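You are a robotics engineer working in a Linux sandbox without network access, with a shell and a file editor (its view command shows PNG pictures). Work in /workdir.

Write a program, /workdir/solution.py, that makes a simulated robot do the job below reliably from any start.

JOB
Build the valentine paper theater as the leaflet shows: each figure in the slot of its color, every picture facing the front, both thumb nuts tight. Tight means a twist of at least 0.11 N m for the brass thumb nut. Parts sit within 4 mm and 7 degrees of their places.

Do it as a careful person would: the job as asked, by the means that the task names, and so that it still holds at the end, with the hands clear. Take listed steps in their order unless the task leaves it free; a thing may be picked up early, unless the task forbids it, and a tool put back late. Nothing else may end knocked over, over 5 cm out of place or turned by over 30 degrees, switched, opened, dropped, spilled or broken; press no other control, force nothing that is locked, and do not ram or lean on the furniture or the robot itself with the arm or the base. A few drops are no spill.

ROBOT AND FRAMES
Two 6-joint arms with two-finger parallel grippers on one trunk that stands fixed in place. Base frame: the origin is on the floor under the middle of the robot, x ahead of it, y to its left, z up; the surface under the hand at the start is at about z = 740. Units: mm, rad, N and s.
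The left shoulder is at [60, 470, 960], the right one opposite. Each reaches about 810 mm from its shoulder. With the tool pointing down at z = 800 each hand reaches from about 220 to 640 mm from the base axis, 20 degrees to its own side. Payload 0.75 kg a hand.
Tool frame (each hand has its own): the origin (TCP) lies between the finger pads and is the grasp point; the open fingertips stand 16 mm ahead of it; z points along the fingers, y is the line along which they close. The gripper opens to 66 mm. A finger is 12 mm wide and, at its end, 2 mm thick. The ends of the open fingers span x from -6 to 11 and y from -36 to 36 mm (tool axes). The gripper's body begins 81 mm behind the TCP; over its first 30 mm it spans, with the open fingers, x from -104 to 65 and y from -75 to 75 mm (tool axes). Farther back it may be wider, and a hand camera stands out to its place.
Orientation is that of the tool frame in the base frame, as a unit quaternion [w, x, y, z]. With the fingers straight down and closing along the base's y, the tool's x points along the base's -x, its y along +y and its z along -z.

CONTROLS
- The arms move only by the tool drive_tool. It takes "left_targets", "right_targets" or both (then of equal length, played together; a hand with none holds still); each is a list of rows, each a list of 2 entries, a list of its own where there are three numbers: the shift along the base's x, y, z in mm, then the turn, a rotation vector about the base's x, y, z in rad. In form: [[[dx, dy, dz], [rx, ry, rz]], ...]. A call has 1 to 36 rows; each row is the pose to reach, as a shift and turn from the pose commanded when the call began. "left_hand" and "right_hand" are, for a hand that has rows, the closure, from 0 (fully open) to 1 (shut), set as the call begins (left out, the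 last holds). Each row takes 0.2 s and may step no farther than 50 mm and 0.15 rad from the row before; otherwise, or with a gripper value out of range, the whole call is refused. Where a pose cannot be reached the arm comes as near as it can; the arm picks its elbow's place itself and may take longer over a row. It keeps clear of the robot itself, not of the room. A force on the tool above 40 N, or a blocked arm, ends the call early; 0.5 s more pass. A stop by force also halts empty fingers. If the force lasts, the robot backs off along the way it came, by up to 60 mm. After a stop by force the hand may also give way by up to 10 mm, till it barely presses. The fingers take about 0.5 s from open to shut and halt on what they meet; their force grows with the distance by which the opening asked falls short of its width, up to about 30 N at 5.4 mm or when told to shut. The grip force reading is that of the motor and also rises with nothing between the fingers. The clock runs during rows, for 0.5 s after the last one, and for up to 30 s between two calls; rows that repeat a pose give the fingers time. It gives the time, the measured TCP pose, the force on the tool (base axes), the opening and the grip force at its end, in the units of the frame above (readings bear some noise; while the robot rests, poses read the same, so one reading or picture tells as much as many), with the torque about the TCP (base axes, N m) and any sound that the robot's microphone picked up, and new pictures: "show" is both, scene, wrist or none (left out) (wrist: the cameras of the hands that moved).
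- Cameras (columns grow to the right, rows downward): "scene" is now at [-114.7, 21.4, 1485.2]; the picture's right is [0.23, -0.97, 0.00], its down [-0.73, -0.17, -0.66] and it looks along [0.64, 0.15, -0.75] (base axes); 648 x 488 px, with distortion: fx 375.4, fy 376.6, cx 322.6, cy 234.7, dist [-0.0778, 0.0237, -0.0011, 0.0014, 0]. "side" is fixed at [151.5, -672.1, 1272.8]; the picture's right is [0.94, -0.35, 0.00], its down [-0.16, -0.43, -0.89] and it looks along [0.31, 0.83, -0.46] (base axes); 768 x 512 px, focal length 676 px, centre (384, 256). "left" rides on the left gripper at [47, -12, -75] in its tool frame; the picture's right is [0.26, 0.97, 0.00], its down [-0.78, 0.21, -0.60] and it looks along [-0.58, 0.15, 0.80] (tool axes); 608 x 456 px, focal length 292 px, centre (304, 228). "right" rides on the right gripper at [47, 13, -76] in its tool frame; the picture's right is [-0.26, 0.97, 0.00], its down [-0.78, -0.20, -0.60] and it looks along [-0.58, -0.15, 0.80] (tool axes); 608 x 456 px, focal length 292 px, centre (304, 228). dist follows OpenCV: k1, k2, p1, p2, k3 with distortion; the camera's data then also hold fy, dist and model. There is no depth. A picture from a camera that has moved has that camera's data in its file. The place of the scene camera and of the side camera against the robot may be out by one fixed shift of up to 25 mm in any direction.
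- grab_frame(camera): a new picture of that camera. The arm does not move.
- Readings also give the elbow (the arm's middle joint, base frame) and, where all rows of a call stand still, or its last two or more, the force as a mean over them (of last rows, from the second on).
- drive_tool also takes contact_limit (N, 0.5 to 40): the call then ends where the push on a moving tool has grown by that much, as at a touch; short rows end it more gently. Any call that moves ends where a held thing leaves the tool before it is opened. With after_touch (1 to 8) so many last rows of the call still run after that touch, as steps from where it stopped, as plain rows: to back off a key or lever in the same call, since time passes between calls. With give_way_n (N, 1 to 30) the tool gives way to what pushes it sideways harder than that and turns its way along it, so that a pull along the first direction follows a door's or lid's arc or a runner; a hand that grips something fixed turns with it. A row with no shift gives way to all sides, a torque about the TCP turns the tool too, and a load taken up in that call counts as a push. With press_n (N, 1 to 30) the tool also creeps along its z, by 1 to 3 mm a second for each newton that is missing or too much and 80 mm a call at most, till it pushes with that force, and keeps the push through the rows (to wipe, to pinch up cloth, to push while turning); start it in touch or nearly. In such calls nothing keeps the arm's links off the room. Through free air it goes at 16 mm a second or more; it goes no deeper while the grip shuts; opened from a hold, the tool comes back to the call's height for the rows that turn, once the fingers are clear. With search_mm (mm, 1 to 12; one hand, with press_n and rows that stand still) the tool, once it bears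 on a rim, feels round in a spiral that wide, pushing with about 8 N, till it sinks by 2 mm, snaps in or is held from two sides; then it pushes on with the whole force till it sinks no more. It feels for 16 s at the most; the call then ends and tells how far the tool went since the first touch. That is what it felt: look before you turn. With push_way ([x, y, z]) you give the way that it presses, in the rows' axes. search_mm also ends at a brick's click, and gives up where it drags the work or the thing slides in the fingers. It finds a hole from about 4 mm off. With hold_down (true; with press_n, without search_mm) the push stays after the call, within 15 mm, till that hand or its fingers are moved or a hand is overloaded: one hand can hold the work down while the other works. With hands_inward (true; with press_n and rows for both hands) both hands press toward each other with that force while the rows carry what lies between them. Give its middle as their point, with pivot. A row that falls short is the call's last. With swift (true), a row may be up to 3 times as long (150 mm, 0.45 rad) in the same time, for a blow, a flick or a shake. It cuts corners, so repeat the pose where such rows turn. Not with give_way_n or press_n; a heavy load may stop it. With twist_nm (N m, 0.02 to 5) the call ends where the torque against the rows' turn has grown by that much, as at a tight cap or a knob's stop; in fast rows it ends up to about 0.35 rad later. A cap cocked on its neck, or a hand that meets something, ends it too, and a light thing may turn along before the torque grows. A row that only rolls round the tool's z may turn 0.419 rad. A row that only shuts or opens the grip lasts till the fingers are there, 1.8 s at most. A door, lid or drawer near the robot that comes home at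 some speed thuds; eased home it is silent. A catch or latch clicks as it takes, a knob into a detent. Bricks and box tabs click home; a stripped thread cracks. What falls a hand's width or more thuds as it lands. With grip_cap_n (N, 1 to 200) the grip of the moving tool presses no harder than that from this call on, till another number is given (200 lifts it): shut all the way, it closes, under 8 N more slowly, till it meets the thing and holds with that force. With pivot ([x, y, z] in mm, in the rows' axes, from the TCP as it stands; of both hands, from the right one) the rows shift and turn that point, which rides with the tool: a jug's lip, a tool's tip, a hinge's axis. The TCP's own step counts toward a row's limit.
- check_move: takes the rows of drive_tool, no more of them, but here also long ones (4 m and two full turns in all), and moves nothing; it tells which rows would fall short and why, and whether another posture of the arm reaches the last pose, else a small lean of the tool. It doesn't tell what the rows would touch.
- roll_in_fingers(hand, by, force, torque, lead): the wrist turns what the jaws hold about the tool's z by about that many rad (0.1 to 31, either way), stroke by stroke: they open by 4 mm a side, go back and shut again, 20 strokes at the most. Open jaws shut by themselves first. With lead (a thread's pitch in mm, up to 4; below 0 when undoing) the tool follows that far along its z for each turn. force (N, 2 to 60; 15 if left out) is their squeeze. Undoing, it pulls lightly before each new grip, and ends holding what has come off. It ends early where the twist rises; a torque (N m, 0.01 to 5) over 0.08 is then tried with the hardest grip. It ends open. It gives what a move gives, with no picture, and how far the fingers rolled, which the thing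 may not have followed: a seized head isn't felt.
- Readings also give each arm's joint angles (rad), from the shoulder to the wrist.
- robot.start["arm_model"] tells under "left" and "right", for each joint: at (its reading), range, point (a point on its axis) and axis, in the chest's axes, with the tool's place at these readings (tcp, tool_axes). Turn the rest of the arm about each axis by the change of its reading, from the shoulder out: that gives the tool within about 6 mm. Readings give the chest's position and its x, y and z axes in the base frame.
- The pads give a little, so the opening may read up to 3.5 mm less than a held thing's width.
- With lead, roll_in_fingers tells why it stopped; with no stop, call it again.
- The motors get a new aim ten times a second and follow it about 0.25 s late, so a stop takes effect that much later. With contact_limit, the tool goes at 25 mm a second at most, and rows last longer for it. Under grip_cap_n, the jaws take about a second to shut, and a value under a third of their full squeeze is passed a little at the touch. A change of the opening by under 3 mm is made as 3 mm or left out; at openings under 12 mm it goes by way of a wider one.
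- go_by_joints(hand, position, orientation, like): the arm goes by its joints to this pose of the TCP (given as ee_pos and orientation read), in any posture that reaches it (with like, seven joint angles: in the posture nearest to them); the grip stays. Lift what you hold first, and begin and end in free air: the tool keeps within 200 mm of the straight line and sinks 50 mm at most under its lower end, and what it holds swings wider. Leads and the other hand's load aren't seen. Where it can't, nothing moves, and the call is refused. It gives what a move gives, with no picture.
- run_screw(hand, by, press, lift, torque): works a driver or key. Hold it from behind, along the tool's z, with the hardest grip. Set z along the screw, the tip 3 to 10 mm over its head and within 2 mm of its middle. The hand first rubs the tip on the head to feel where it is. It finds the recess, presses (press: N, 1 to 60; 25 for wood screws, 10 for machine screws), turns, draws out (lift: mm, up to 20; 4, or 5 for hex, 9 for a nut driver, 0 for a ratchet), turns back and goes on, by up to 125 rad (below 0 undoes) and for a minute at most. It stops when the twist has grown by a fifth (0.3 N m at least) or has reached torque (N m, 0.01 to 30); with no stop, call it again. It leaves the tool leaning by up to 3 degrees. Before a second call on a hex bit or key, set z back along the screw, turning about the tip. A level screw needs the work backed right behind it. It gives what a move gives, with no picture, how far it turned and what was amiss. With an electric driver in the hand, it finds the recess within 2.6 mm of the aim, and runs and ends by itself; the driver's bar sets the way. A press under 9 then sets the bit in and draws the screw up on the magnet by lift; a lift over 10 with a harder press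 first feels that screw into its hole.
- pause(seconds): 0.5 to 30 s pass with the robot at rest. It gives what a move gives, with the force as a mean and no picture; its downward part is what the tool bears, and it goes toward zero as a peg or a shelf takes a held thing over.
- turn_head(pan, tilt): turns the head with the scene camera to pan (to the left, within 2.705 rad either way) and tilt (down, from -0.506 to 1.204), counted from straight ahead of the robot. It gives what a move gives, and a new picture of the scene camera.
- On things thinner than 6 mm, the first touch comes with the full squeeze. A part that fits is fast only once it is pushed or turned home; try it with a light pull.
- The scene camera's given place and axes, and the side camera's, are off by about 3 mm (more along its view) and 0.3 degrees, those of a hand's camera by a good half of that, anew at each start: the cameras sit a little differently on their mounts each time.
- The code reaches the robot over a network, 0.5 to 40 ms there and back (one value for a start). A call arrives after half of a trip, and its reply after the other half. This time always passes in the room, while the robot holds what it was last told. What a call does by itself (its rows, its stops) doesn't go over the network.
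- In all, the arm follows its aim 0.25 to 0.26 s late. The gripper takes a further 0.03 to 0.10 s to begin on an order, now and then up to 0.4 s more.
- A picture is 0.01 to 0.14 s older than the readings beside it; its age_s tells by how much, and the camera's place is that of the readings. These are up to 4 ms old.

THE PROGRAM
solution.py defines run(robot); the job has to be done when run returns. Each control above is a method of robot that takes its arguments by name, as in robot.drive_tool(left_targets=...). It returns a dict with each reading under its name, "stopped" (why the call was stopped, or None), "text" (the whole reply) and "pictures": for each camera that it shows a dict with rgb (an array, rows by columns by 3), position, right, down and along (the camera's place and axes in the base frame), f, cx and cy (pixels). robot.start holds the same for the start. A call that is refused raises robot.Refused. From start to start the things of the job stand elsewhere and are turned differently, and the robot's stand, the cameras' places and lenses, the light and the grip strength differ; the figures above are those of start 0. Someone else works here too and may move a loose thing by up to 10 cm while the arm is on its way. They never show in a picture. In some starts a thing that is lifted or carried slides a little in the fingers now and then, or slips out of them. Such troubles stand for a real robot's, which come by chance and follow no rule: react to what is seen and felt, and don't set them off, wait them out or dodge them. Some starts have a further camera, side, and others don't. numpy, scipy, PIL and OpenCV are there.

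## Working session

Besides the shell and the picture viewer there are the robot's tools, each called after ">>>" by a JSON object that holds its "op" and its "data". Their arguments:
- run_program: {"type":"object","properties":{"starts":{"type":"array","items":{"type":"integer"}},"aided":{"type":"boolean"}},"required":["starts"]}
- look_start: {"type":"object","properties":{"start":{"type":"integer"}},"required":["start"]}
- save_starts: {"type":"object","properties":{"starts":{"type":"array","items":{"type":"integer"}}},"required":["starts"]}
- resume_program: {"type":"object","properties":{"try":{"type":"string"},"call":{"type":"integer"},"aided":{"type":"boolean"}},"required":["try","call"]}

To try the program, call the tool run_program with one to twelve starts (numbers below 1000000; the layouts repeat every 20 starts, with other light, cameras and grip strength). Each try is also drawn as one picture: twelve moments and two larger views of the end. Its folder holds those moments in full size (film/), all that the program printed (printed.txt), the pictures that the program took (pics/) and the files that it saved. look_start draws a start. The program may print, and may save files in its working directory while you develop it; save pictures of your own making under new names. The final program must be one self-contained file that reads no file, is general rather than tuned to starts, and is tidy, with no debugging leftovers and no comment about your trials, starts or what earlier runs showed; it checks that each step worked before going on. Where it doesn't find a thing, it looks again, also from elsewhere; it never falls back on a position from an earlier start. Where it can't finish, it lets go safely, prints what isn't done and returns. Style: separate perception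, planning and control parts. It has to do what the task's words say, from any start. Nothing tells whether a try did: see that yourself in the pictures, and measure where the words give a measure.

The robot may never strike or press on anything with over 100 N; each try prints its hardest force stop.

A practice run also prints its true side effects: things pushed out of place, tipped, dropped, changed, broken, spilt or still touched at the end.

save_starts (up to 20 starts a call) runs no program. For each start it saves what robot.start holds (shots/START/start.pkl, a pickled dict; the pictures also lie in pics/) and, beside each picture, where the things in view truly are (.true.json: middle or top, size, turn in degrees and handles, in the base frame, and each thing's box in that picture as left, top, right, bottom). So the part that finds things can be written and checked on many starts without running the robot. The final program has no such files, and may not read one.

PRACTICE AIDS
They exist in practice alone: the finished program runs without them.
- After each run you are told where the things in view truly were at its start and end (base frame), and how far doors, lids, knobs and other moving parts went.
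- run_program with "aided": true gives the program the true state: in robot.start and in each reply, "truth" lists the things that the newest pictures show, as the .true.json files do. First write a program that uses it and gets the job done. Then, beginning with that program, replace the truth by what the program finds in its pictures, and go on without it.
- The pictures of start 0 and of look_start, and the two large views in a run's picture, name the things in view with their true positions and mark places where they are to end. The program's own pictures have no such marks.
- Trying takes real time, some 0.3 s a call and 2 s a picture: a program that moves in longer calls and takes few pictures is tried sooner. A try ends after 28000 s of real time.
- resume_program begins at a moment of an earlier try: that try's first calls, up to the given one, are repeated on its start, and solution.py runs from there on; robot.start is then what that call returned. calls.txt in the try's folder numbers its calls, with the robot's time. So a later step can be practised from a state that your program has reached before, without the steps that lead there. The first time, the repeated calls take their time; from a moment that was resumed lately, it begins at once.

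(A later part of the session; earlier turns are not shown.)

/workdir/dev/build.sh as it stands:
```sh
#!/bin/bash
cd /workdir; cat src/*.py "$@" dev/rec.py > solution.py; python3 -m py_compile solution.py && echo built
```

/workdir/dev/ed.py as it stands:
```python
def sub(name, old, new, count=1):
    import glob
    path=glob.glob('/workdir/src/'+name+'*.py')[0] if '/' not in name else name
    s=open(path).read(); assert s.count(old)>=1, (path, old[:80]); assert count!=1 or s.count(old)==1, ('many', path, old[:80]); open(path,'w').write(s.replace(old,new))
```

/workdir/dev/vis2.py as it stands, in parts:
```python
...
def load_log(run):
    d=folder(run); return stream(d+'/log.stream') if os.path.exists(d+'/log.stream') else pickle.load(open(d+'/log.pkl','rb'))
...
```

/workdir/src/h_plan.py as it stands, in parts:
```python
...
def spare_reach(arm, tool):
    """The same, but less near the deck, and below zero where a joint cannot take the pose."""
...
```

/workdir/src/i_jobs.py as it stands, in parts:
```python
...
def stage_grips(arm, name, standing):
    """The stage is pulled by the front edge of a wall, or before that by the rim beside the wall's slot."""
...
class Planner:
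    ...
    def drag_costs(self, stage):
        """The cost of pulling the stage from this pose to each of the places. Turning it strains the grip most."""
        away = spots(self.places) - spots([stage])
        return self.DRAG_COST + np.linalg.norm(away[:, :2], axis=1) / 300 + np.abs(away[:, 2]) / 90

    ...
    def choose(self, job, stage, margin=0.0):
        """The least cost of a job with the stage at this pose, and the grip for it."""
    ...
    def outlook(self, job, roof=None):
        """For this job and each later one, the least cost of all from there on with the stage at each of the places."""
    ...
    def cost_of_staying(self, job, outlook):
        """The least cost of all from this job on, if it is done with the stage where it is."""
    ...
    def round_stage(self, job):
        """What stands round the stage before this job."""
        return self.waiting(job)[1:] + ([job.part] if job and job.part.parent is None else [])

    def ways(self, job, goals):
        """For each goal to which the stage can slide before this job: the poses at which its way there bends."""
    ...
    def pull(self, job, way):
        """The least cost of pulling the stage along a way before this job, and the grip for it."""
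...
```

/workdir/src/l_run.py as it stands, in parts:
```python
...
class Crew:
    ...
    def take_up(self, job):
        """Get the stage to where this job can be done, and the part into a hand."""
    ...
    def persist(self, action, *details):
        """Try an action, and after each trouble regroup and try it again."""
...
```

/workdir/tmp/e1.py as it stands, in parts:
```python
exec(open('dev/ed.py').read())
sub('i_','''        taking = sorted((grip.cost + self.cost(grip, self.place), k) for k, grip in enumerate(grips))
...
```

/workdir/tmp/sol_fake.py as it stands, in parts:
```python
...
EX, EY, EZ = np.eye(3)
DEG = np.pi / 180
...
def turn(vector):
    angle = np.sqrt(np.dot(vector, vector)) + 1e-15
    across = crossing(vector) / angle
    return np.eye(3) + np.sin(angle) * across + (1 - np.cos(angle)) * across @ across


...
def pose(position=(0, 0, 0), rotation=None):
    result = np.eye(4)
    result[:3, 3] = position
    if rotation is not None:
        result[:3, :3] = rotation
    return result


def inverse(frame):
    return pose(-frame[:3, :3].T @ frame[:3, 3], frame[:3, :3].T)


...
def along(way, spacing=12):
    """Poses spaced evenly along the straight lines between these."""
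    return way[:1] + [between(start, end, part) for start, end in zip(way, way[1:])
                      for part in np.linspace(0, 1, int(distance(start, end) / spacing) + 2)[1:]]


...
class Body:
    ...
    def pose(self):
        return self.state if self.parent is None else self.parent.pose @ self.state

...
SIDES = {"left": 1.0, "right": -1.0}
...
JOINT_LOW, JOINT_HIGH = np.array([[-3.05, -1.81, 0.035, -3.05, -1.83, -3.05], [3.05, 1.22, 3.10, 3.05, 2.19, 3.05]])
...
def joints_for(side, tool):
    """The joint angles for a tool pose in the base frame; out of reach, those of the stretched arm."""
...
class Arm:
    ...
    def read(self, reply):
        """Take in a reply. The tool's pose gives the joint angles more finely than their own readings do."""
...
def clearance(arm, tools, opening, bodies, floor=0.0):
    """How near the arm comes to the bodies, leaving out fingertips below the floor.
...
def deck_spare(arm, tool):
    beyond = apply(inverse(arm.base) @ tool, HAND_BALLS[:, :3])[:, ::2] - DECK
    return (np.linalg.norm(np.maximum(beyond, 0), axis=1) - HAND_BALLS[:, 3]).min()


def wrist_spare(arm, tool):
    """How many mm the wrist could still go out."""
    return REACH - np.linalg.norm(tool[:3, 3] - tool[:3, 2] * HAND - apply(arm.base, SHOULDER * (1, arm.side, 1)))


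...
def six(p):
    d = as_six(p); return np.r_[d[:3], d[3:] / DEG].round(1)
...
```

```bash
cd /workdir; export OMP_NUM_THREADS=1 OPENBLAS_NUM_THREADS=1; cat > dev/e_dbg.py <<'E'


def experiment(robot):
    import pickle, sys
    crew = Crew(robot); P = crew.planner
    crew.persist(crew.survey)
    job = P.jobs[0]
    try: crew.take_up(job)
    except Trouble as t: print('T', t)
    w = crew.world
    print('stage', six(w.stage.pose), 'trunk', six(w.trunk.pose), [a.state[3:9]*1e3 for a in w.arms.values()])
    out = P.outlook(job); staying = P.cost_of_staying(job, out); moving = out[0] + P.drag_costs(w.stage.pose)
    print('staying', staying, 'choose', P.choose(job, w.stage.pose)[0])
    for k in np.argsort(moving)[:20]: print(six(P.places[k])[[0, 1, 5]], moving[k].round(1), P.table[job][k].round(1))
    print('finite', [six(P.places[k])[[0, 1, 5]].tolist() for k in np.flatnonzero(np.isfinite(P.table[job]))])
    goals = [P.places[k] for k in np.argsort(moving)[:20] if moving[k] < staying and np.isfinite(P.table[job][k])]
    for way in list(P.ways(job, goals))[:3]:
        print('way', [six(p)[[0, 1, 5]] for p in way])
        for place in along(way[:2], 18):
            print(six(place)[[0,1,5]], P.pull(job, [way[0], place])[0])
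    for arm in w.arms.values():
        for name in SIDES:
            print(arm.name, name, [round(spare_reach(arm, w.stage.pose @ g.tool)) for g in stage_grips(arm, name, [])])
    sys.stdout.flush(); import os; os._exit(0)
E
dev/build.sh dev/e_dbg.py; time TAG=d python3 dev/fake.py 17 2>&1 | cut -c1-600; cat src/h_plan.py
```

```text
built
  FAKE let go roof [-150.3   -0.6  747.2   -0.     0.1  180. ] face up
T no hand can bring the mail box to its place
stage [ 31.2  -0.3 764.   -0.    0.   -9.1] trunk [-561.5  -22.3    0.4    0.     0.    -0. ] [array([ 16.75,   4.77,  -5.44, -56.31, -57.71,   0.79]), array([ -0.21, -17.92,   6.93, -91.91,  53.35,  26.48])]
staying inf choose inf
[ -5. -52. -30.] 44.0 1.2
[ -5. -39. -20.] 44.1 1.7
[  7. -52. -40.] 44.8 1.6
[  7. -65. -50.] 45.0 1.3
[  7. -65. -40.] 45.2 1.9
[ 19. -65. -50.] 46.3 2.6
[-5. 13. 10.] 70.5 inf
[-5. 26. 10.] 70.6 inf
[ 7.  0. 20.] 70.7 inf
[ -5. -26.  30.] 70.8 inf
[ -5. -26.  40.] 70.8 inf
[  7. -13.  40.] 70.8 inf
[-5.  0. 10.] 70.9 inf
[ 7. 13. 20.] 70.9 inf
[ -5. -39.  30.] 71.0 inf
[  7. -26.  30.] 71.1 inf
[19.  0. 30.] 71.1 inf
[  7. -13.  50.] 71.1 inf
[  7. -26.  40.] 71.1 inf
[ -5. -13.  50.] 71.1 inf
finite [[7.0, -65.0, -50.0], [19.0, -65.0, -50.0], [7.0, -65.0, -40.0], [7.0, -52.0, -40.0], [-5.0, -52.0, -30.0], [-5.0, -39.0, -20.0]]
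way [array([31.2, -0.3, -9.1]), array([ 31., -13., -20.]), array([ 19., -26., -30.]), array([ -5., -52., -30.])]
[31.2 -0.3 -9.1] 1.0079545454578376
[ 31.1  -6.7 -14.6] inf
[ 31. -13. -20.] inf
way [array([31.2, -0.3, -9.1]), array([ 31., -13., -20.]), array([  7., -26., -20.]), array([ -5., -39., -20.])]
[31.2 -0.3 -9.1] 1.0079545454578376
[ 31.1  -6.7 -14.6] inf
[ 31. -13. -20.] inf
way [array([31.2, -0.3, -9.1]), array([ 31., -13., -20.]), array([ 19., -26., -30.]), array([  7., -39., -30.]), array([  7., -52., -40.])]
[31.2 -0.3 -9.1] 1.0079545454578376
[ 31.1  -6.7 -14.6] inf
[ 31. -13. -20.] inf
left left [-30, -16, -100, 16, 33, 46, 59, 73, 77, 90]
left right [-115, -103, -87, -75, -61, -49, -38, -26, -23, -12]
right left [-173, -164, -154, -146, -137, -130, -123, -116, -115, -109]
right right [-44, -33, -21, -11, 0, -100, -100, -100, -100, 35]
# ============================================================================
# Planning: reach, room for the hand, and places to look from
# ============================================================================

REACH = 598.0


def skin(sections, spacing):
    """Points over a solid given by rectangular sections (z, least x, most x, least y, most y)."""
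    points = []
    for first, second in zip(sections, sections[1:]):
        for z, x0, x1, y0, y1 in np.linspace(first, second, int(abs(first[0] - second[0]) / spacing) + 2):
            xs, ys = (np.linspace(low, high, int((high - low) / spacing) + 2) for low, high in ((x0, x1), (y0, y1)))
            lid = z in (sections[0][0], sections[-1][0])
            points += [(x, y, z) for x in xs for y in ys if lid or x in (x0, x1) or y in (y0, y1)]
    return np.unique(points, axis=0)


TIP_SKIN = skin([(16.7, -3, 8.6, 0, 2.2), (5, -6, 11, 0, 7.5), (-15, -14, 17, 2, 17), (-24, -17, 19.7, 3, 20)], 4)
FINGER_SKIN = skin([(-24, -17, 19.7, 3, 20), (-45, -24, 26, 5, 27), (-72, -26, 26, 5, 27)], 9)
PALM_SKIN = np.r_[skin([(-72, -28, 26, -76, 76), (-100, -38, 32, -76, 76)], 11),
                  skin([(-90, -110, -70, -24, 24), (-137, -110, -70, -24, 24)], 13),
                  skin([(-100, -43, 22, -24, 24), (-140, -43, 43, -43, 43), (-225, -36, 36, -36, 36)], 18)]
CAMERA_SKIN = skin([(-70, 30, 65, 0, 25), (-98, 30, 65, 0, 25)], 9)

# The robot's own deck ends at this x and z of the base frame; it keeps these balls (x, y, z, radius) off the deck.
DECK = (166, 814)
HAND_BALLS = np.array([(0, 36, 10, 26), (0, -36, 10, 26), (38, 0, -78, 44), (0, 45, -85, 51), (0, -45, -85, 51),
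                       (-90, 0, -113, 50), (0, 0, -200, 45)])


def hand_points(arm, tool, opening):
    """Points over the hand, those of the fingertips first."""
    fingers = [(part + EY * opening / 2) * (1, side, 1) for part in (TIP_SKIN, FINGER_SKIN) for side in (1, -1)]
    return apply(tool, np.concatenate(fingers + [PALM_SKIN, CAMERA_SKIN * (1, -arm.side, 1)]))


def arm_points(arm, tool, opening):
    """Points over the hand and the forearm, in the world."""
    elbow, wrist = apply(arm.base, chain(arm.side, joints_for(arm.side, inverse(arm.base) @ tool))[2][2:4])
    across = unit(np.cross(wrist - elbow, EZ))
    upward = np.cross(across, unit(wrist - elbow))
    around = 36 * np.array([across, -across, upward, -upward])
    return np.r_[hand_points(arm, tool, opening), (np.linspace(wrist, elbow, 12)[:, None] + around).reshape(-1, 3)]


def room(points, bodies, enough):
    """The least distance from the points to the bodies, up to what is enough."""
    least = enough
    for body in bodies:
        local = apply(inverse(body.pose), points)
        boxes = body.shape.boxes
        local = local[((local > boxes[:, 0].min(0) - least) & (local < boxes[:, 1].max(0) + least)).all(1)]
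        if len(local):
            beyond = np.maximum(boxes[:, None, 0] - local, local - boxes[:, None, 1])
            least = min(least, (np.linalg.norm(np.maximum(beyond, 0), axis=2) + np.minimum(beyond.max(2), 0)).min())
    return least


def clearance(arm, tools, opening, bodies, floor=0.0):
    """How near the arm comes to the bodies, leaving out fingertips below the floor.

    Beyond the fingertips the points are so far apart that a card fits between them, so these count as nearer.
    """
    tips, rest = np.split(np.array([arm_points(arm, tool, opening) for tool in tools]), [2 * len(TIP_SKIN)], axis=1)
    return min(room(tips[tips[..., 2] > floor], bodies, 14) + 1, room(rest.reshape(-1, 3), bodies, 19) - 4.5)


def deck_spare(arm, tool):
    beyond = apply(inverse(arm.base) @ tool, HAND_BALLS[:, :3])[:, ::2] - DECK
    return (np.linalg.norm(np.maximum(beyond, 0), axis=1) - HAND_BALLS[:, 3]).min()


def wrist_spare(arm, tool):
    """How many mm the wrist could still go out."""
    return REACH - np.linalg.norm(tool[:3, 3] - tool[:3, 2] * HAND - apply(arm.base, SHOULDER * (1, arm.side, 1)))


def spare_reach(arm, tool):
    """The same, but less near the deck, and below zero where a joint cannot take the pose."""
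    spare = min(wrist_spare(arm, tool), 1.5 * deck_spare(arm, tool))
    if spare > 0:
        joints = joints_for(arm.side, inverse(arm.base) @ tool) - arm.state[arm.OFFSET]
        if (joints < JOINT_LOW + 0.1).any() or (joints > JOINT_HIGH - 0.1).any() or joints[4] < 0.2:
            return -100.0
    return spare


def leaning(bearing, tilt, roll):
    """Fingers down, rolled about the vertical, then tilted so that they point toward this bearing."""
    return turn(tilt * np.array([np.sin(bearing), -np.cos(bearing), 0])) @ turn(EZ * roll) @ DOWN


def looking_at(arm, target, bearing, tilt, how_far):
    """The tool pose, leaning this way, from which its camera has the target straight ahead."""
    tool = pose(rotation=leaning(bearing, tilt, bearing))
    return shifted(tool, target - apply(tool @ arm.camera.state, (0, 0, how_far)))


class Trouble(Exception):
    """A step that did not work."""


class NoWay(Trouble):
    """A move that was not begun, since something is in its way."""


def load_points(part, local):
    """Points over a part that is held at this place in the tool frame."""
    boxes = [skin([(low[2], low[0], high[0], low[1], high[1]), (high[2], low[0], high[0], low[1], high[1])], 12)
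             for low, high in part.shape.boxes]
    return apply(local, np.concatenate(boxes))


def within_reach(arm, tool):
    """The pose, drawn toward the shoulder as far as the arm needs."""
    inward = unit((apply(arm.base, SHOULDER * (1, arm.side, 1)) - apply(tool, (0, 0, -HAND))) * (1, 1, 0))
    for _ in range(3):
        tool = shifted(tool, inward * np.clip(-spare_reach(arm, tool), 0, 40) * (deck_spare(arm, tool) > 0))
    return tool


def route(world, arm, start, goal):
    """Two poses, over the start and over the goal, between which the arm can swing freely."""
    held = world.held_by(arm)
    bodies = [body for body in world.drawn() if body is not held]
    load, opening = (np.zeros((0, 3)), 66) if held is None else (load_points(held, held.state), arm.opening)
    other = world.other(arm)
    in_the_way = cKDTree(arm_points(other, other.pose, other.opening))
    keep_off = min(20.0, in_the_way.query(arm_points(arm, start, opening))[0].min() - 4)

    def free(tool, obstacles, gap):
        points = np.r_[arm_points(arm, tool, opening), apply(tool, load)]
        return room(points, obstacles, 20) > 18 and in_the_way.query(points, distance_upper_bound=25)[0].min() > gap

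    for level in np.arange(min(start[2, 3], goal[2, 3]), 1200, 20):
        ends = [within_reach(arm, shifted(tool, EZ * (level - tool[2, 3]))) if level > tool[2, 3] else tool
                for tool in (start, goal)]
        first, last = (arm.joints_to_reach(tool) for tool in ends)
        count = int(np.abs(last - first).max() / 0.04) + 2
        swing = (arm.pose_at(joints) for joints in np.linspace(first, last, count))
        legs = along([start, ends[0]], 20) + along([ends[1], goal], 20)
        if (all(deck_spare(arm, tool) > 18 and free(tool, bodies, keep_off) for tool in swing)
                and all(free(tool, [], keep_off / 2) for tool in legs)):
            return ends
    raise NoWay("no free way for the %s hand" % arm.name)


def viewpoints(world, arm, target, normal, busy, screen):
    """Poses, clear of the busy points, from which this arm's camera sees the target past the screen, best first."""
    in_the_way, screen = cKDTree(busy), cKDTree(screen)
    tools = [looking_at(arm, target, -arm.side * bearing * DEG, tilt * DEG, how_far)
             for bearing in range(-15, 106, 15) for tilt in (-5, 10, 25, 40, 50)
             for how_far in (160, 190, 220, 260, 310)]

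    def merit(tool):
        sight = (tool @ arm.camera.state)[:3, 3] - target
        return (0.3 + abs(unit(sight) @ normal)) / np.linalg.norm(sight)

    for tool in sorted(tools, key=merit, reverse=True):
        if spare_reach(arm, tool) > 5 and deck_spare(arm, tool) > 20:
            points = arm_points(arm, tool, 66)
            sight = np.linspace((tool @ arm.camera.state)[:3, 3], target, 60)[:-4]
            if (screen.query(sight)[0].min() > 7 and room(sight[:-10], world.drawn(), 5) > 0
                    and room(points, world.drawn(), 25) > 20 and in_the_way.query(points)[0].min() > world.arm_gap):
                yield tool


real	1m42.468s
user	1m42.144s
sys	0m0.380s
```

```bash
cd /workdir; sed -n 1,22p src/c_kit.py; sed -n 66,181p src/c_kit.py; cat src/f_arm.py
```

```text
# ============================================================================
# The kit: what its parts look like, where the board holds them and where the
# leaflet puts them. The world frame is the board's: x away from the robot,
# y to its left, z the height over the floor.
# ============================================================================

TABLE_TOP, BOARD_TOP, STAGE_TOP = 740.0, 748.0, 764.0
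BOARD_SIZE, STAGE_SIZE, ROOF_SIZE = (320, 720), (116, 172), (52, 172)
STAGE_HOME = (41, 0, STAGE_TOP)
CARD, TAB, TAPER = 3.0, 10.0, 1.4
FLAT_WIDTH, FLAT_HEIGHT = 139.0, 118.0
WALL_MIDDLE, WALL_APART, WALL_HEIGHT, WALL_TAB = 4.0, 71.0, 119.0, 12.0
STUD_APART, STUD_HEIGHT = 73.5, 18.0
ROOF_PLATE, ROOF_HEIGHT = 8.0, 20.0
NUT_WIDTH, NUT_HEIGHT, NUT_COLLAR = 24.7, 12.0, 3.0

WHITE, DARK, BRASS = (200, 190, 183), (62, 45, 28), (190, 140, 45)
WOOD, WOOD_SIDE, MAT, TABLE = (195, 158, 110), (165, 128, 88), (110, 125, 160), (170, 135, 100)
CARD_BACK, CARD_BORDER = (140, 110, 85), (215, 210, 215)

FOOT = [(-11, 15), (-11, 10), (-8, 10), (-8, 0), (8, 0), (8, 10), (11, 10), (11, 15)]
HEART = [(0, 50), (6, 58.5), (12, 61.5), (18, 61), (24.5, 57), (27, 49), (26, 42), (20, 33), (11.5, 24), (14, 15),
}

# name: (place on the stage, colour round the slot)
FIGURE_SLOTS = {"mail box": ((-20, 43), (85, 145, 80)), "lamb": ((28, -2), (90, 130, 190)),
                "bear": ((4, 20), (210, 110, 150)), "puppy": ((4, -20), (110, 98, 98))}
BUSH_SLOT, BUSH_MIDDLE = (-48.3, -30), 15.4

# name: (stand, groove in the walls, colour, half of the window)
FLATS = {"blue flat": ((130, -272), 36, (120, 160, 205), []),
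         "green flat": ((30, 272), 12, (105, 140, 95), [(46, 6), (46, 52), (43, 65), (36, 76), (24, 83.5), (0, 86)]),
         "pink flat": ((30, -272), -12, (215, 145, 180), [(51, 6), (51, 55), (44, 78), (35, 86), (18, 93), (0, 95)]),
         "red flat": ((130, 272), -36, (160, 55, 65),
                      [(57.5, 6), (58.5, 40), (56, 65), (46, 87), (30, 99), (0, 103.5)])}
WALL_STAND = (75, 148)
BATTEN = (-100, 45)


def table_shape():
    shape = Shape().face(lift(rectangle((100, 0), (700, 1500)), 2, TABLE_TOP), TABLE, edges=False)
    leaflet = [((190, -320, TABLE_TOP), (450, 320, 850)), ((220, -320, TABLE_TOP), (450, 320, 1050))]
    shape.boxes += [((-250, -750, 700), (450, 750, TABLE_TOP))] + leaflet
    return shape.finish()


def board_shape():
    shape = Shape().box((0, 0), BOARD_SIZE, TABLE_TOP, BOARD_TOP, WOOD_SIDE, WOOD)
    shape.paint(rectangle((0, 0), np.subtract(BOARD_SIZE, 2)), BOARD_TOP, MAT)
    stands = [(stand, (19, length), 761.7, (3.6, length - 11.4)) for stand, length, *_ in CUT_OUTS.values()]
    stands += [(stand, (19, 150.6), 764.7, (3.8, 139.6)) for stand, *_ in FLATS.values()]
    for side in (1, -1):
        stands.append((np.multiply(WALL_STAND, (1, side)), (72, 22), 762.8, (60.6, 6.5)))
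        shape.box(np.multiply(BATTEN, (1, side)), (40, 10), BOARD_TOP, BOARD_TOP + 8, WOOD_SIDE, WOOD)
    for centre, size, top, slot in stands:
        shape.box(centre, size, BOARD_TOP, top, WOOD_SIDE, WOOD).paint(rectangle(centre, slot), top, DARK)
    return shape.finish()


def stage_shape():
    """Its origin is the middle of its top."""
    shape = Shape().box((0, 0), STAGE_SIZE, BOARD_TOP - STAGE_TOP, 0, (150, 110, 70), (200, 165, 115))
    shape.paint(rectangle((0, -8), (STAGE_SIZE[1], 16)), -STAGE_SIZE[0] / 2, (200, 85, 115), axis=0, facing=-1)
    for centre, colour in FIGURE_SLOTS.values():
        shape.paint(rectangle(centre, (13, 26)), 0, colour).paint(rectangle(centre, (3.4, 16.5)), 0, DARK, 2)
    for side in (1, -1):
        shape.paint(rectangle((WALL_MIDDLE, side * WALL_APART), (60.5, 6.4)), 0, DARK)
    return shape.paint(rectangle(BUSH_SLOT, (3.4, 30.6)), 0, DARK).finish()


def cut_out_shape(outline, colour, tab_colour, areas, back=CARD_BACK):
    """Its origin is the middle of its tab's tapered end; the picture faces -x."""
    width = 2 * max(y for y, z in outline if z == 0)
    above_taper = [(y, max(z, TAPER)) for y, z in outline]
    shape = Shape().prism(above_taper, 0, -CARD / 2, CARD / 2, WHITE, colour, back, smooth=True)
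    end = lift(rectangle((0, 0), (CARD - TAPER, width - TAPER)), 2, 0)
    root = lift(rectangle((0, 0), (CARD, width)), 2, TAPER)
    for k in range(4):
        shape.face([end[k - 1], end[k], root[k], root[k - 1]], tab_colour)
    for area, area_colour in areas + [(rectangle((0, (TAB + TAPER) / 2), (width, TAB - TAPER)), tab_colour)]:
        shape.paint(area, -CARD / 2, area_colour, axis=0, facing=-1)
    return shape.finish()


def flat_shape(colour, window):
    """Its origin is the middle of its lower edge; the picture faces -x."""
    half = FLAT_WIDTH / 2
    cut = [(0.01, 0), (0.01, 6)] + window if window else []
    outline = mirrored([(0, FLAT_HEIGHT), (half, FLAT_HEIGHT), (half, 0)] + cut)
    shape = Shape().prism(outline, 0, -CARD / 2, CARD / 2, np.multiply(colour, 1.05), colour, CARD_BACK, smooth=True)
    if not window:
        shape.paint(rectangle((0, 10), (FLAT_WIDTH, 20)), -CARD / 2, (105, 145, 95), axis=0, facing=-1)
    return shape.finish(lambda points: (np.abs(points[:, 1]) > half - 0.1) | (points[:, 2] % FLAT_HEIGHT < 0.1))


def wall_shape():
    """Its origin is the middle of its lower face, the tab hangs below; the grooves face -y."""
    outline = [(48, 6), (-48, 6), (-48, -6)]
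    for x in (-36, -12, 12, 36):
        outline += [(x - 1.8, -6), (x - 1.8, -1), (x + 1.8, -1), (x + 1.8, -6)]
    shape = Shape().prism(outline + [(48, -6)], 2, 0, WALL_HEIGHT, WHITE)
    for k, (corners, normal, _, layer) in enumerate(shape.faces):
        if corners[:, 1].max() == -1:
            shape.faces[k] = (corners, normal, np.array([100.0, 92.0, 88.0]), layer)
    shape.box((0, 0), (60, 6), -WALL_TAB, 0, WHITE)
    stud = circle((0, STUD_APART - WALL_APART), 5, 10)
    return shape.prism(stud, 2, WALL_HEIGHT, WALL_HEIGHT + STUD_HEIGHT, BRASS, smooth=True).finish()


def roof_shape():
    """Its origin is the middle of its lower face."""
    shape = Shape().box((0, 0), ROOF_SIZE, 0, ROOF_PLATE, WHITE)
    shape.box((0, 0), (16, 44), ROOF_PLATE, ROOF_HEIGHT, (185, 150, 70), (190, 155, 80))
    for side in (1, -1):
        shape.paint(circle((0, side * STUD_APART), 8, 12), ROOF_PLATE, (90, 85, 85))
    return shape.paint(rectangle((0, 0), (3.5, 24.6)), ROOF_HEIGHT, DARK).finish()


def nut_shape():
    """Its origin is the middle of its lower face."""
    shape = Shape(shiny=True)
    shape.prism(circle((0, 0), NUT_WIDTH, 20), 2, NUT_COLLAR, NUT_HEIGHT, (150, 110, 40), None, BRASS, smooth=True)
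    shape.prism(circle((0, 0), 14, 12), 2, 0, NUT_COLLAR, (120, 88, 32), smooth=True)
    return shape.paint(circle((0, 0), 6.6, 12), NUT_HEIGHT, (60, 45, 25)).finish()


def finger_shape(side):
    """The end of one finger with the jaws shut, in the tool frame."""
    tip = np.array([(-1.53, 0, 16.73), (8.63, 0, 16.73), (8.28, 2.17, 16.73), (-3.01, 2.17, 16.73)])
    base = np.array([(-15.23, 3.71, -22), (-0.3, 3.71, -22), (16.18, 18.67, -22), (-15.23, 18.67, -22)])
    tip, base = ((corners * (1, side, 1))[::side] for corners in (tip, base))
    shape = Shape().face(tip, (30, 30, 30))
    for k in range(4):
        n = (k + 1) % 4
        shape.face([base[k], base[n], tip[n], tip[k]], (30, 30, 30), edges=[False, True, True, True])
    return shape.finish()


# ============================================================================
# Perception: where an arm truly is, from its motors' readings
# ============================================================================

SIDES = {"left": 1.0, "right": -1.0}
SHOULDER, UPPER_ARM, FOREARM, HAND = np.array([60.0, 470.0, 960.0]), np.array([59.55, 0.0, 300.0]), 300.0, 199.7
JOINT_LOW, JOINT_HIGH = np.array([[-3.05, -1.81, 0.035, -3.05, -1.83, -3.05], [3.05, 1.22, 3.10, 3.05, 2.19, 3.05]])
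WRIST_TO_TOOL = turn(EY * np.pi / 2)
DOWN = np.diag([-1.0, 1.0, -1.0])


def chain(side, joints):
    """The tool's pose in the base frame, with each joint's axis and a point on it."""
    shoulder = SHOULDER * (1, side, 1)
    waist = turn(EZ * -side * joints[0])
    upper = waist @ turn(EY * joints[1])
    elbow = shoulder + upper @ UPPER_ARM
    fore = upper @ turn(EY * (joints[2] - np.pi / 2))
    wrist = elbow + fore[:, 0] * FOREARM
    rolled = fore @ turn(EX * -side * joints[3])
    hand = rolled @ turn(EY * joints[4]) @ turn(EX * -side * joints[5])
    axes = np.array([-side * EZ, waist[:, 1], waist[:, 1], -side * fore[:, 0], rolled[:, 1], -side * hand[:, 0]])
    points = np.array([shoulder, shoulder, elbow, wrist, wrist, wrist])
    return pose(wrist + hand[:, 0] * HAND, hand @ WRIST_TO_TOOL), axes, points


def joints_for(side, tool):
    """The joint angles for a tool pose in the base frame; out of reach, those of the stretched arm."""
    wrist = tool[:3, 3] - tool[:3, 2] * HAND - SHOULDER * (1, side, 1)
    upper, bend = np.linalg.norm(UPPER_ARM), np.arctan2(UPPER_ARM[0], UPPER_ARM[2])
    span = min(np.linalg.norm(wrist), upper + FOREARM - 1e-6)
    bearing = np.arctan2(wrist[1], wrist[0])
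    shoulder = (np.arctan2(np.hypot(*wrist[:2]), wrist[2]) - bend
                - np.arccos((upper ** 2 + span ** 2 - FOREARM ** 2) / (2 * upper * span)))
    elbow = np.pi + bend - np.arccos((upper ** 2 + FOREARM ** 2 - span ** 2) / (2 * upper * FOREARM))
    rest = (turn(EZ * bearing) @ turn(EY * (shoulder + elbow - np.pi / 2))).T @ tool[:3, :3] @ WRIST_TO_TOOL.T
    return np.array([-side * bearing, shoulder, elbow, -side * np.arctan2(rest[1, 0], -rest[2, 0]),
                     np.arccos(np.clip(rest[0, 0], -1, 1)), -side * np.arctan2(rest[0, 1], rest[0, 2])])


def weight_on(side, joints):
    """Roughly the torque of the arm's weight about each joint, in N m."""
    tool, axes, points = chain(side, joints)
    shoulder, _, elbow, wrist = points[:4]
    masses = [(1, 0.8, shoulder + 0.75 * (elbow - shoulder)), (2, 0.75, (elbow + wrist) / 2),
              (5, 0.8, apply(tool, (-10, 0, 70 - HAND)))]
    return sum(mass * 9.81e-3 * (np.cross(centre - points, -EZ) * axes).sum(1) * (np.arange(6) <= link)
               for link, mass, centre in masses)


def read_pose(reply, name):
    w, x, y, z = reply[name + "_orientation"]
    return pose(reply[name + "_ee_pos"], Rotation.from_quat([x, y, z, w]).as_matrix())


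class Arm:
    """Each joint is off its reading by an offset, a sag under weight, some play and a rest that changes as it moves."""

    SHIFT, OFFSET, SAG, PLAY, REST = slice(0, 3), slice(3, 9), slice(9, 15), slice(15, 21), slice(21, 27)
    JOINT_SPREAD = np.array([[20, 15, 15, 55, 35, 55], [0, 1, 2, 6, 6, 0], [1, 1, 1, 2, 2, 2]]) * 1e-3
    REST_SPREAD = np.array([1.5, 1.5, 1.5, 3, 3, 3]) * 1e-3

    def __init__(self, belief, trunk, name, start):
        self.belief, self.trunk, self.name, self.side = belief, trunk, name, SIDES[name]
        self.state = np.zeros(27)
        self.place = belief.join(self, np.r_[3, 3, 3, self.JOINT_SPREAD.ravel(), self.REST_SPREAD])
        self.joints, self.sense = np.delete(start[name + "_joint angles"], 2), np.zeros(6)
        self.read(start)
        mount = inverse(self.reading) @ given_pose(start["pictures"][name])
        self.camera = Body(belief, name + " camera", None, mount, self, 1.5, 0.2)

    def read(self, reply):
        """Take in a reply. The tool's pose gives the joint angles more finely than their own readings do."""
        reading, joints = read_pose(reply, self.name), np.delete(reply[self.name + "_joint angles"], 2)
        self.opening, self.twist = reply[self.name + "_gripper_width"], reading[:3, 2] @ reply[self.name + "_ft_torque"]
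        self.force = np.array(reply[self.name + "_force"])  # dev
        finer = joints_for(self.side, reading)
        joints = np.where(np.abs(finer - joints) < 0.02, finer, joints)
        moved = joints - self.joints
        self.sense = np.clip(self.sense + moved / 0.004, -1, 1)
        kept = np.exp(-np.abs(moved).max() / 0.5)
        rest = np.arange(self.place.start, self.place.stop)[self.REST]
        self.state[self.REST] *= kept
        self.belief.covariance[rest] *= kept
        self.belief.covariance[:, rest] *= kept
        self.belief.covariance[rest, rest] += (1 - kept ** 2) * self.REST_SPREAD ** 2
        self.reading, self.joints, self.weight = reading, joints, weight_on(self.side, joints)
        self.posed = None

    def errors(self, weight, sense):
        state = self.state
        return state[self.OFFSET] + state[self.SAG] * weight + state[self.PLAY] * sense + state[self.REST]

    @property
    def base(self):
        return self.trunk.pose @ pose(self.state[self.SHIFT])

    def true_chain(self):
        key = self.state.tobytes()
        if self.posed is None or self.posed[0] != key:
            self.posed = key, chain(self.side, self.joints + self.errors(self.weight, self.sense))
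        return self.posed[1]

    @property
    def pose(self):
        return self.base @ self.true_chain()[0]

    def motions(self):
        _, axes, points = self.true_chain()
        turns = np.c_[np.cross(points, axes), axes].T
        result = self.trunk.motions()
        own = np.c_[np.eye(6, 3), turns, turns * self.weight, turns * self.sense, turns]
        result[:, self.place] += adjoint(self.base) @ own
        return result

    def correct(self, change):
        self.state = self.state + change

    def joints_to_reach(self, tool, sense=None):
        """The readings at which the tool truly has this pose in the world."""
        true = joints_for(self.side, inverse(self.base) @ tool)
        weight = weight_on(self.side, true - self.errors(self.weight, 0))
        return true - self.errors(weight, self.sense if sense is None else sense)

    def pose_at(self, joints):
        return self.base @ chain(self.side, joints + self.errors(weight_on(self.side, joints), self.sense))[0]
```

```bash
cd /workdir; export OMP_NUM_THREADS=1 OPENBLAS_NUM_THREADS=1; cat > dev/e_dbg.py <<'E'


def experiment(robot):
    import pickle, sys
    crew = Crew(robot); P = crew.planner
    crew.persist(crew.survey)
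    job = P.jobs[0]
    try: crew.take_up(job)
    except Trouble as t: print('T', t)
    w = crew.world
    for place in (w.stage.pose, pose((31, -6.7, 764), turn(EZ * -14.6 * DEG)), pose((31, -13, 764), turn(EZ * -20 * DEG))):
      print('place', six(place))
      for arm in w.arms.values():
        for g in stage_grips(arm, arm.name, []):
            tool = place @ g.tool
            print(arm.name, six(g.tool)[[0, 4]], round(wrist_spare(arm, tool)), (joints_for(arm.side, inverse(arm.base) @ tool) - arm.state[arm.OFFSET]).round(2), round(clearance(arm, [tool], 22, P.round_stage(job)) - 2, 1),
                  [b.name for b in P.round_stage(job) if clearance(arm, [tool], 22, [b]) < 3])
    sys.stdout.flush(); import os; os._exit(0)
E
dev/build.sh dev/e_dbg.py; time TAG=d python3 dev/fake.py 17 2>&1 | cut -c1-200; grep -n "^CUT_OUTS" -A40 src/c_kit.py | grep -oE '"[a-z ]+": \(\([-0-9, ]+\)'
```

```text
built
  FAKE let go roof [-150.3   -0.6  747.2   -0.     0.1  180. ] face up
T no hand can bring the mail box to its place
place [ 31.2  -0.3 764.   -0.    0.   -9.1]
left [  2.6 170. ] -30 [ 0.6   1.35  0.2  -0.02  1.49  0.46] -10.5 ['left wall']
left [-13.4 170. ] -16 [ 0.61  1.35  0.2  -0.02  1.49  0.47] -11.1 ['left wall']
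left [ -0.1 160. ] 2 [ 0.62  1.18  0.57 -0.12  1.15  0.54] -10.8 ['left wall']
left [-16.1 160. ] 16 [ 0.64  1.08  0.77 -0.14  1.05  0.58] -10.1 ['left wall']
left [ -3.1 150. ] 33 [ 0.65  1.02  0.94 -0.31  0.81  0.72] -10.7 ['left wall']
left [-19.1 150. ] 46 [ 0.67  0.96  1.05 -0.34  0.76  0.78] -3.3 ['left wall']
left [ -6.1 140. ] 59 [ 0.68  0.96  1.15 -0.66  0.58  1.08] -3.2 ['left wall']
left [-22.1 140. ] 73 [ 0.7   0.91  1.25 -0.73  0.56  1.16] 9.0 []
left [ -8.6 132. ] 77 [ 0.7   0.94  1.27 -1.12  0.5   1.54] 8.8 []
left [-24.6 132. ] 90 [ 0.72  0.9   1.36 -1.21  0.5   1.65] -1.3 ['heart']
right [  2.6 170. ] -44 [ 0.71  1.38  0.19 -0.04  1.42  0.84] -8.4 ['right wall']
right [-13.4 170. ] -33 [ 0.73  1.38  0.19 -0.04  1.42  0.86] 5.7 []
right [ -0.1 160. ] -21 [ 0.75  1.39  0.19 -0.19  1.31  0.91] 9.0 []
right [-16.1 160. ] -11 [ 0.77  1.39  0.19 -0.19  1.32  0.93] 9.0 []
right [ -3.1 150. ] 0 [ 0.8   1.26  0.51 -0.38  1.06  1.08] 9.0 []
right [-19.1 150. ] 9 [ 0.82  1.18  0.66 -0.4   1.    1.14] 9.0 []
right [ -6.1 140. ] 17 [ 0.84  1.17  0.76 -0.64  0.89  1.33] 9.0 []
right [-22.1 140. ] 25 [ 0.86  1.12  0.85 -0.67  0.87  1.39] 9.0 []
right [ -8.6 132. ] 27 [ 0.87  1.15  0.87 -0.87  0.84  1.55] 9.0 []
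right [-24.6 132. ] 35 [ 0.9   1.11  0.94 -0.89  0.84  1.61] 9.0 []
place [ 31.   -6.7 764.    0.    0.  -14.6]
left [  2.6 170. ] -40 [ 0.6   1.35  0.2  -0.01  1.49  0.36] -12.3 ['left wall']
left [-13.4 170. ] -25 [ 0.61  1.35  0.2  -0.01  1.49  0.37] -11.8 ['left wall']
left [ -0.1 160. ] -6 [ 0.62  1.28  0.37 -0.08  1.23  0.41] -11.6 ['left wall']
left [-16.1 160. ] 9 [ 0.63  1.13  0.68 -0.1   1.08  0.45] -12.3 ['left wall']
left [ -3.1 150. ] 26 [ 0.64  1.05  0.88 -0.24  0.8   0.57] -12.2 ['left wall']
left [-19.1 150. ] 41 [ 0.65  0.99  1.01 -0.27  0.74  0.62] -8.3 ['left wall']
left [ -6.1 140. ] 54 [ 0.66  0.97  1.12 -0.56  0.54  0.89] -8.5 ['left wall']
left [-22.1 140. ] 69 [ 0.67  0.92  1.22 -0.63  0.5   0.98] -3.3 ['left wall']
left [ -8.6 132. ] 73 [ 0.68  0.95  1.25 -1.07  0.42  1.41] -5.2 ['left wall']
left [-24.6 132. ] 88 [ 0.69  0.91  1.34 -1.2   0.41  1.55] 5.0 []
right [  2.6 170. ] -37 [ 0.71  1.38  0.19 -0.05  1.44  0.94] 1.3 []
right [-13.4 170. ] -28 [ 0.73  1.38  0.19 -0.05  1.44  0.96] 8.0 []
right [ -0.1 160. ] -17 [ 0.76  1.39  0.19 -0.21  1.34  1.01] 9.0 []
right [-16.1 160. ] -9 [ 0.78  1.39  0.19 -0.21  1.35  1.04] 9.0 []
right [ -3.1 150. ] 0 [ 0.81  1.25  0.52 -0.4   1.11  1.19] 9.0 []
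right [-19.1 150. ] 8 [ 0.83  1.19  0.64 -0.42  1.06  1.24] 9.0 []
right [ -6.1 140. ] 14 [ 0.86  1.18  0.73 -0.65  0.97  1.41] 9.0 []
right [-22.1 140. ] 21 [ 0.88  1.14  0.81 -0.67  0.96  1.46] 9.0 []
right [ -8.6 132. ] 22 [ 0.89  1.17  0.82 -0.85  0.94  1.6 ] 9.0 []
right [-24.6 132. ] 29 [ 0.92  1.14  0.89 -0.87  0.94  1.65] 9.0 []
place [ 31. -13. 764.   0.   0. -20.]
left [  2.6 170. ] -49 [0.6  1.35 0.2  0.01 1.48 0.27] -12.0 ['left wall']
left [-13.4 170. ] -34 [0.6  1.35 0.2  0.01 1.48 0.27] -12.4 ['left wall']
left [ -0.1 160. ] -14 [ 0.61  1.36  0.2  -0.04  1.3   0.29] -11.8 ['left wall']
left [-16.1 160. ] 1 [ 0.62  1.19  0.54 -0.05  1.13  0.32] -12.1 ['left wall']
left [ -3.1 150. ] 19 [ 0.63  1.09  0.8  -0.16  0.82  0.41] -12.1 ['left wall']
left [-19.1 150. ] 34 [ 0.64  1.02  0.95 -0.18  0.74  0.45] -12.5 ['left wall']
left [ -6.1 140. ] 48 [ 0.64  1.    1.07 -0.42  0.51  0.67] -12.2 ['left wall']
left [-22.1 140. ] 63 [ 0.65  0.94  1.18 -0.49  0.46  0.76] -10.5 ['left wall']
left [ -8.6 132. ] 68 [ 0.66  0.96  1.21 -0.95  0.34  1.21] -11.7 ['left wall']
left [-24.6 132. ] 83 [ 0.67  0.92  1.31 -1.12  0.33  1.4 ] -6.3 ['left wall']
right [  2.6 170. ] -32 [ 0.72  1.38  0.19 -0.06  1.45  1.04] -4.8 ['right wall']
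right [-13.4 170. ] -24 [ 0.74  1.37  0.19 -0.06  1.45  1.06] -2.3 ['right wall']
right [ -0.1 160. ] -15 [ 0.77  1.39  0.19 -0.22  1.37  1.11] 8.7 []
right [-16.1 160. ] -8 [ 0.79  1.39  0.19 -0.23  1.38  1.14] 9.0 []
right [ -3.1 150. ] -1 [ 0.82  1.26  0.5  -0.42  1.17  1.28] 9.0 []
right [-19.1 150. ] 5 [ 0.85  1.2   0.61 -0.43  1.13  1.33] 9.0 []
right [ -6.1 140. ] 10 [ 0.87  1.21  0.68 -0.64  1.06  1.48] 9.0 []
right [-22.1 140. ] 16 [ 0.9   1.17  0.75 -0.66  1.05  1.52] 9.0 []
right [ -8.6 132. ] 16 [ 0.91  1.2   0.75 -0.83  1.04  1.63] 9.0 []
right [-24.6 132. ] 21 [ 0.93  1.18  0.81 -0.84  1.04  1.68] 9.0 []
"mail box": ((-105, -235)
"lamb": ((-105, 235)
"bear": ((-70, -310)
"puppy": ((-70, 310)
"heart": ((-70, 155)
"bush": ((-70, -155)
real	1m31.854s
user	1m31.655s
sys	0m0.256s
```

```bash
cd /workdir; export OMP_NUM_THREADS=1 OPENBLAS_NUM_THREADS=1; python3 - <<'E'
import pickle,glob,numpy as np
st=pickle.load(open(sorted(glob.glob('shots/*/start.pkl'))[0],'rb'))
print([j['range'] for j in st['arm_model']['right']['joints']] if 'joints' in st['arm_model']['right'] else st['arm_model']['right'])
E
grep -h "out of reach\|limit of\|joint" runs/02[5-9]*/out.txt | cut -c1-250 | head; python3 - <<'E'
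exec(open('/workdir/dev/vis2.py').read())
for run in sorted(glob.glob('/workdir/runs/029_*')):
    if int(run[-3:])%20 not in (6,15,17,10): continue
    L=load_log(run); m=[max(l[2][n+'_joint angles'][1] for l in L if n+'_joint angles' in l[2]) for n in ('left','right')]
    print(run[-3:],m)
E
```

```text
{'at': [1.06692, 0.35657, 0.0, 1.05732, -0.00035, 1.7483, 1.06099], 'range': [[-3.05433, 3.05433], [-1.81514, 1.22173], [0.0, 0.0], [0.03491, 3.10669], [-3.05433, 3.05433], [-1.8326, 2.19911], [-3.05433, 3.05433]], 'point': [[60.0, -470.0, -48.1], [60.0, -470.0, 0.0], [60.0, -470.0, 0.0], [137.5, -329.4, 260.4], [232.9, -156.4, 291.6], [280.6, -69.9, 307.2], [279.5, -71.8, 202.5]], 'axis': [[0.0, 0.0, 1.0], [-0.8757, 0.4828, 0.0], [0.0, 0.0, 0.0], [-0.8757, 0.4828, 0.0], [0.4769, 0.865, 0.1563], [-0.8757, 0.4828, -0.0003], [-0.0097, -0.0181, -0.9998]], 'slides': [False, False, False, False, False, False, False], 'tcp': [278.7, -73.6, 107.5], 'tool_axes': [[-0.9999, -0.005, 0.009], [-0.0052, 0.9998, -0.0181], [-0.0089, -0.0181, -0.9998]]}
left_joint angles: [0.791, 0.799, 0.0, 0.618, -0.103, 1.744, -1.004]
left_joint angles: [1.237, 0.764, 0.0, 0.562, -0.787, 1.538, 1.148]
589 TROUBLE the left arm stopped: out of reach
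left_joint angles: [1.257, 0.77, 0.0, 0.506, -0.81, 1.56, 1.138]
598 TROUBLE the left arm stopped: out of reach
left_joint angles: [1.25, 0.735, 0.0, 0.569, -0.803, 1.546, 1.145]
607 TROUBLE the left arm stopped: out of reach
left_joint angles: [1.229, 0.73, 0.0, 0.555, -0.773, 1.567, 1.108]
616 TROUBLE the left arm stopped: out of reach
left_joint angles: [1.257, 0.747, 0.0, 0.553, -0.81, 1.546, 1.147]
406 [1.103, 1.129]
410 [1.052, 1.086]
415 [1.105, 1.14]
417 [1.094, 1.121]
426 [1.072, 1.204]
430 [1.086, 1.073]
435 [1.101, 1.126]
437 [1.084, 1.105]
```

```bash
cd /workdir; python3 - <<'E'
exec(open('dev/ed.py').read())
sub('h_','''    """The same, but less near the deck, and below zero where a joint cannot take the pose."""
    spare = min(wrist_spare(arm, tool), 1.5 * deck_spare(arm, tool))
    if spare > 0:
        joints = joints_for(arm.side, inverse(arm.base) @ tool) - arm.state[arm.OFFSET]
        if (joints < JOINT_LOW + 0.1).any() or (joints > JOINT_HIGH - 0.1).any() or joints[4] < 0.2:
            return -100.0
    return spare
''','''    """The same, but less near the deck and the shoulder's stop, and below zero where a joint cannot take the pose."""
    spare = min(wrist_spare(arm, tool), 1.5 * deck_spare(arm, tool))
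    if spare <= 0:
        return spare
    joints = joints_for(arm.side, inverse(arm.base) @ tool) - arm.state[arm.OFFSET]
    play = np.minimum(joints - JOINT_LOW, JOINT_HIGH - joints)
    if np.delete(play, 1).min() < 0.1 or joints[4] < 0.2:
        return -100.0
    return min(spare, 350 * (play[1] - 0.04))
''')
E
ls -t dev | head -40; cat dev/lay.py; for f in dev/plan*.py dev/dry*.py; do echo $f; cat $f; done 2>/dev/null | head -80
```

```text
e_dbg.py
e_drop.py
e_bush.py
fake.py
resc.py
fallen.py
plans.py
e_from.py
final.py
e21.py
moves.py
e20.py
replay.py
vis2.py
rec.py
ed.py
timing.py
lay.py
views.py
e15.py
proto.py
e14.py
e13.py
e12.py
e11.py
e10.py
e9.py
e8.py
e7.py
e6.py
e5.py
build.sh
e4.py
vis.py
sheet.py
e3.py
kin.py
e2.py
xp.py
exec(open('/workdir/dev/vis2.py').read())
def layout(k):
    st=pickle.load(open(f'/workdir/shots/{k}/start.pkl','rb')); T=json.load(open(f'/workdir/shots/{k}/pics/000_scene.true.json'))['things']
    for c in('left','right','side'):
        f=f'/workdir/shots/{k}/pics/000_{c}.true.json'
        if os.path.exists(f): T+=[t for t in json.load(open(f))['things'] if not any(u['name']==t['name'] and u['centre']==t['centre'] for u in T)]
    b=[t for t in T if 'board' in t['name']][0]['centre']; w=World(st); w.trunk.put(None,pose((-b[0],-b[1],0)),0,0)
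    r=[t for t in T if 'roof' in t['name']][0]
    w.parts['roof'].put(None,pose((r['centre'][0]-b[0],r['centre'][1]-b[1],r['centre'][2]-10),turn(EZ*(r['yaw']+90)*DEG)),0,0)
    N=sorted([t for t in T if 'nut' in t['name']],key=lambda t:-t['centre'][1])
    for n,t in zip(SIDES,N): w.parts[n+' nut'].put(None,pose((t['centre'][0]-b[0],t['centre'][1]-b[1],748)),0,0)
    w.unplaced=set(); return w,b[:2],T,st
def tilt(g): return round(np.arccos(-g.tool[2,2])/DEG)
dev/plans.py
exec(open('/workdir/dev/lay.py').read())
for k in eval(sys.argv[1]):
    w,b,T,st=layout(k); w.trunk.put(None,shifted(w.trunk.pose,(-float(os.environ.get("DX",0)),0,0)),0,0); P=Planner(w); t=time.time(); out=[]
    for i,j in enumerate(P.jobs):
        for n in range(6):
            p=P.better_place(j)
            if P.roof_is_in_the_way(j):
                w.parts['roof'].put(None,P.ROOF_REST,0,0); out.append('PARK'); P.forget(); continue
            if not p: break
            g,W=p; S=W[-1]; w.stage.put(None,S,0,0); out.append(f'[{g.arm.name[0]}{np.sign(g.tool[1,3]):+.0f} {tilt(g)}{"~"*(len(W)-1)}:{S[0,3]:.0f},{S[1,3]:.0f},{heading(S)/DEG:.0f}]')
        c,g=P.choose(j,w.stage.pose); out.append(f'{c:.1f}/{tilt(g)}'+(f'd{P.fit(j,g)[1]}' if P.fit(j,g)[1] else '')+(f's{P.pick(j,g,w.stage.pose)[1][1]}' if P.pick(j,g,w.stage.pose)[1][1] else '')+(f'w{g.sweep/DEG:.0f}' if g.sweep else '') if g else '-')
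        j.part.put(w.stage,j.seat,0,0)
    out.append('home' if P.first_pull(None,[pose(STAGE_HOME)]) else 'NOHOME')
    print(k,b,len(P.places),round(time.time()-t),'s',*out,flush=True)
dev/dry*.py
```

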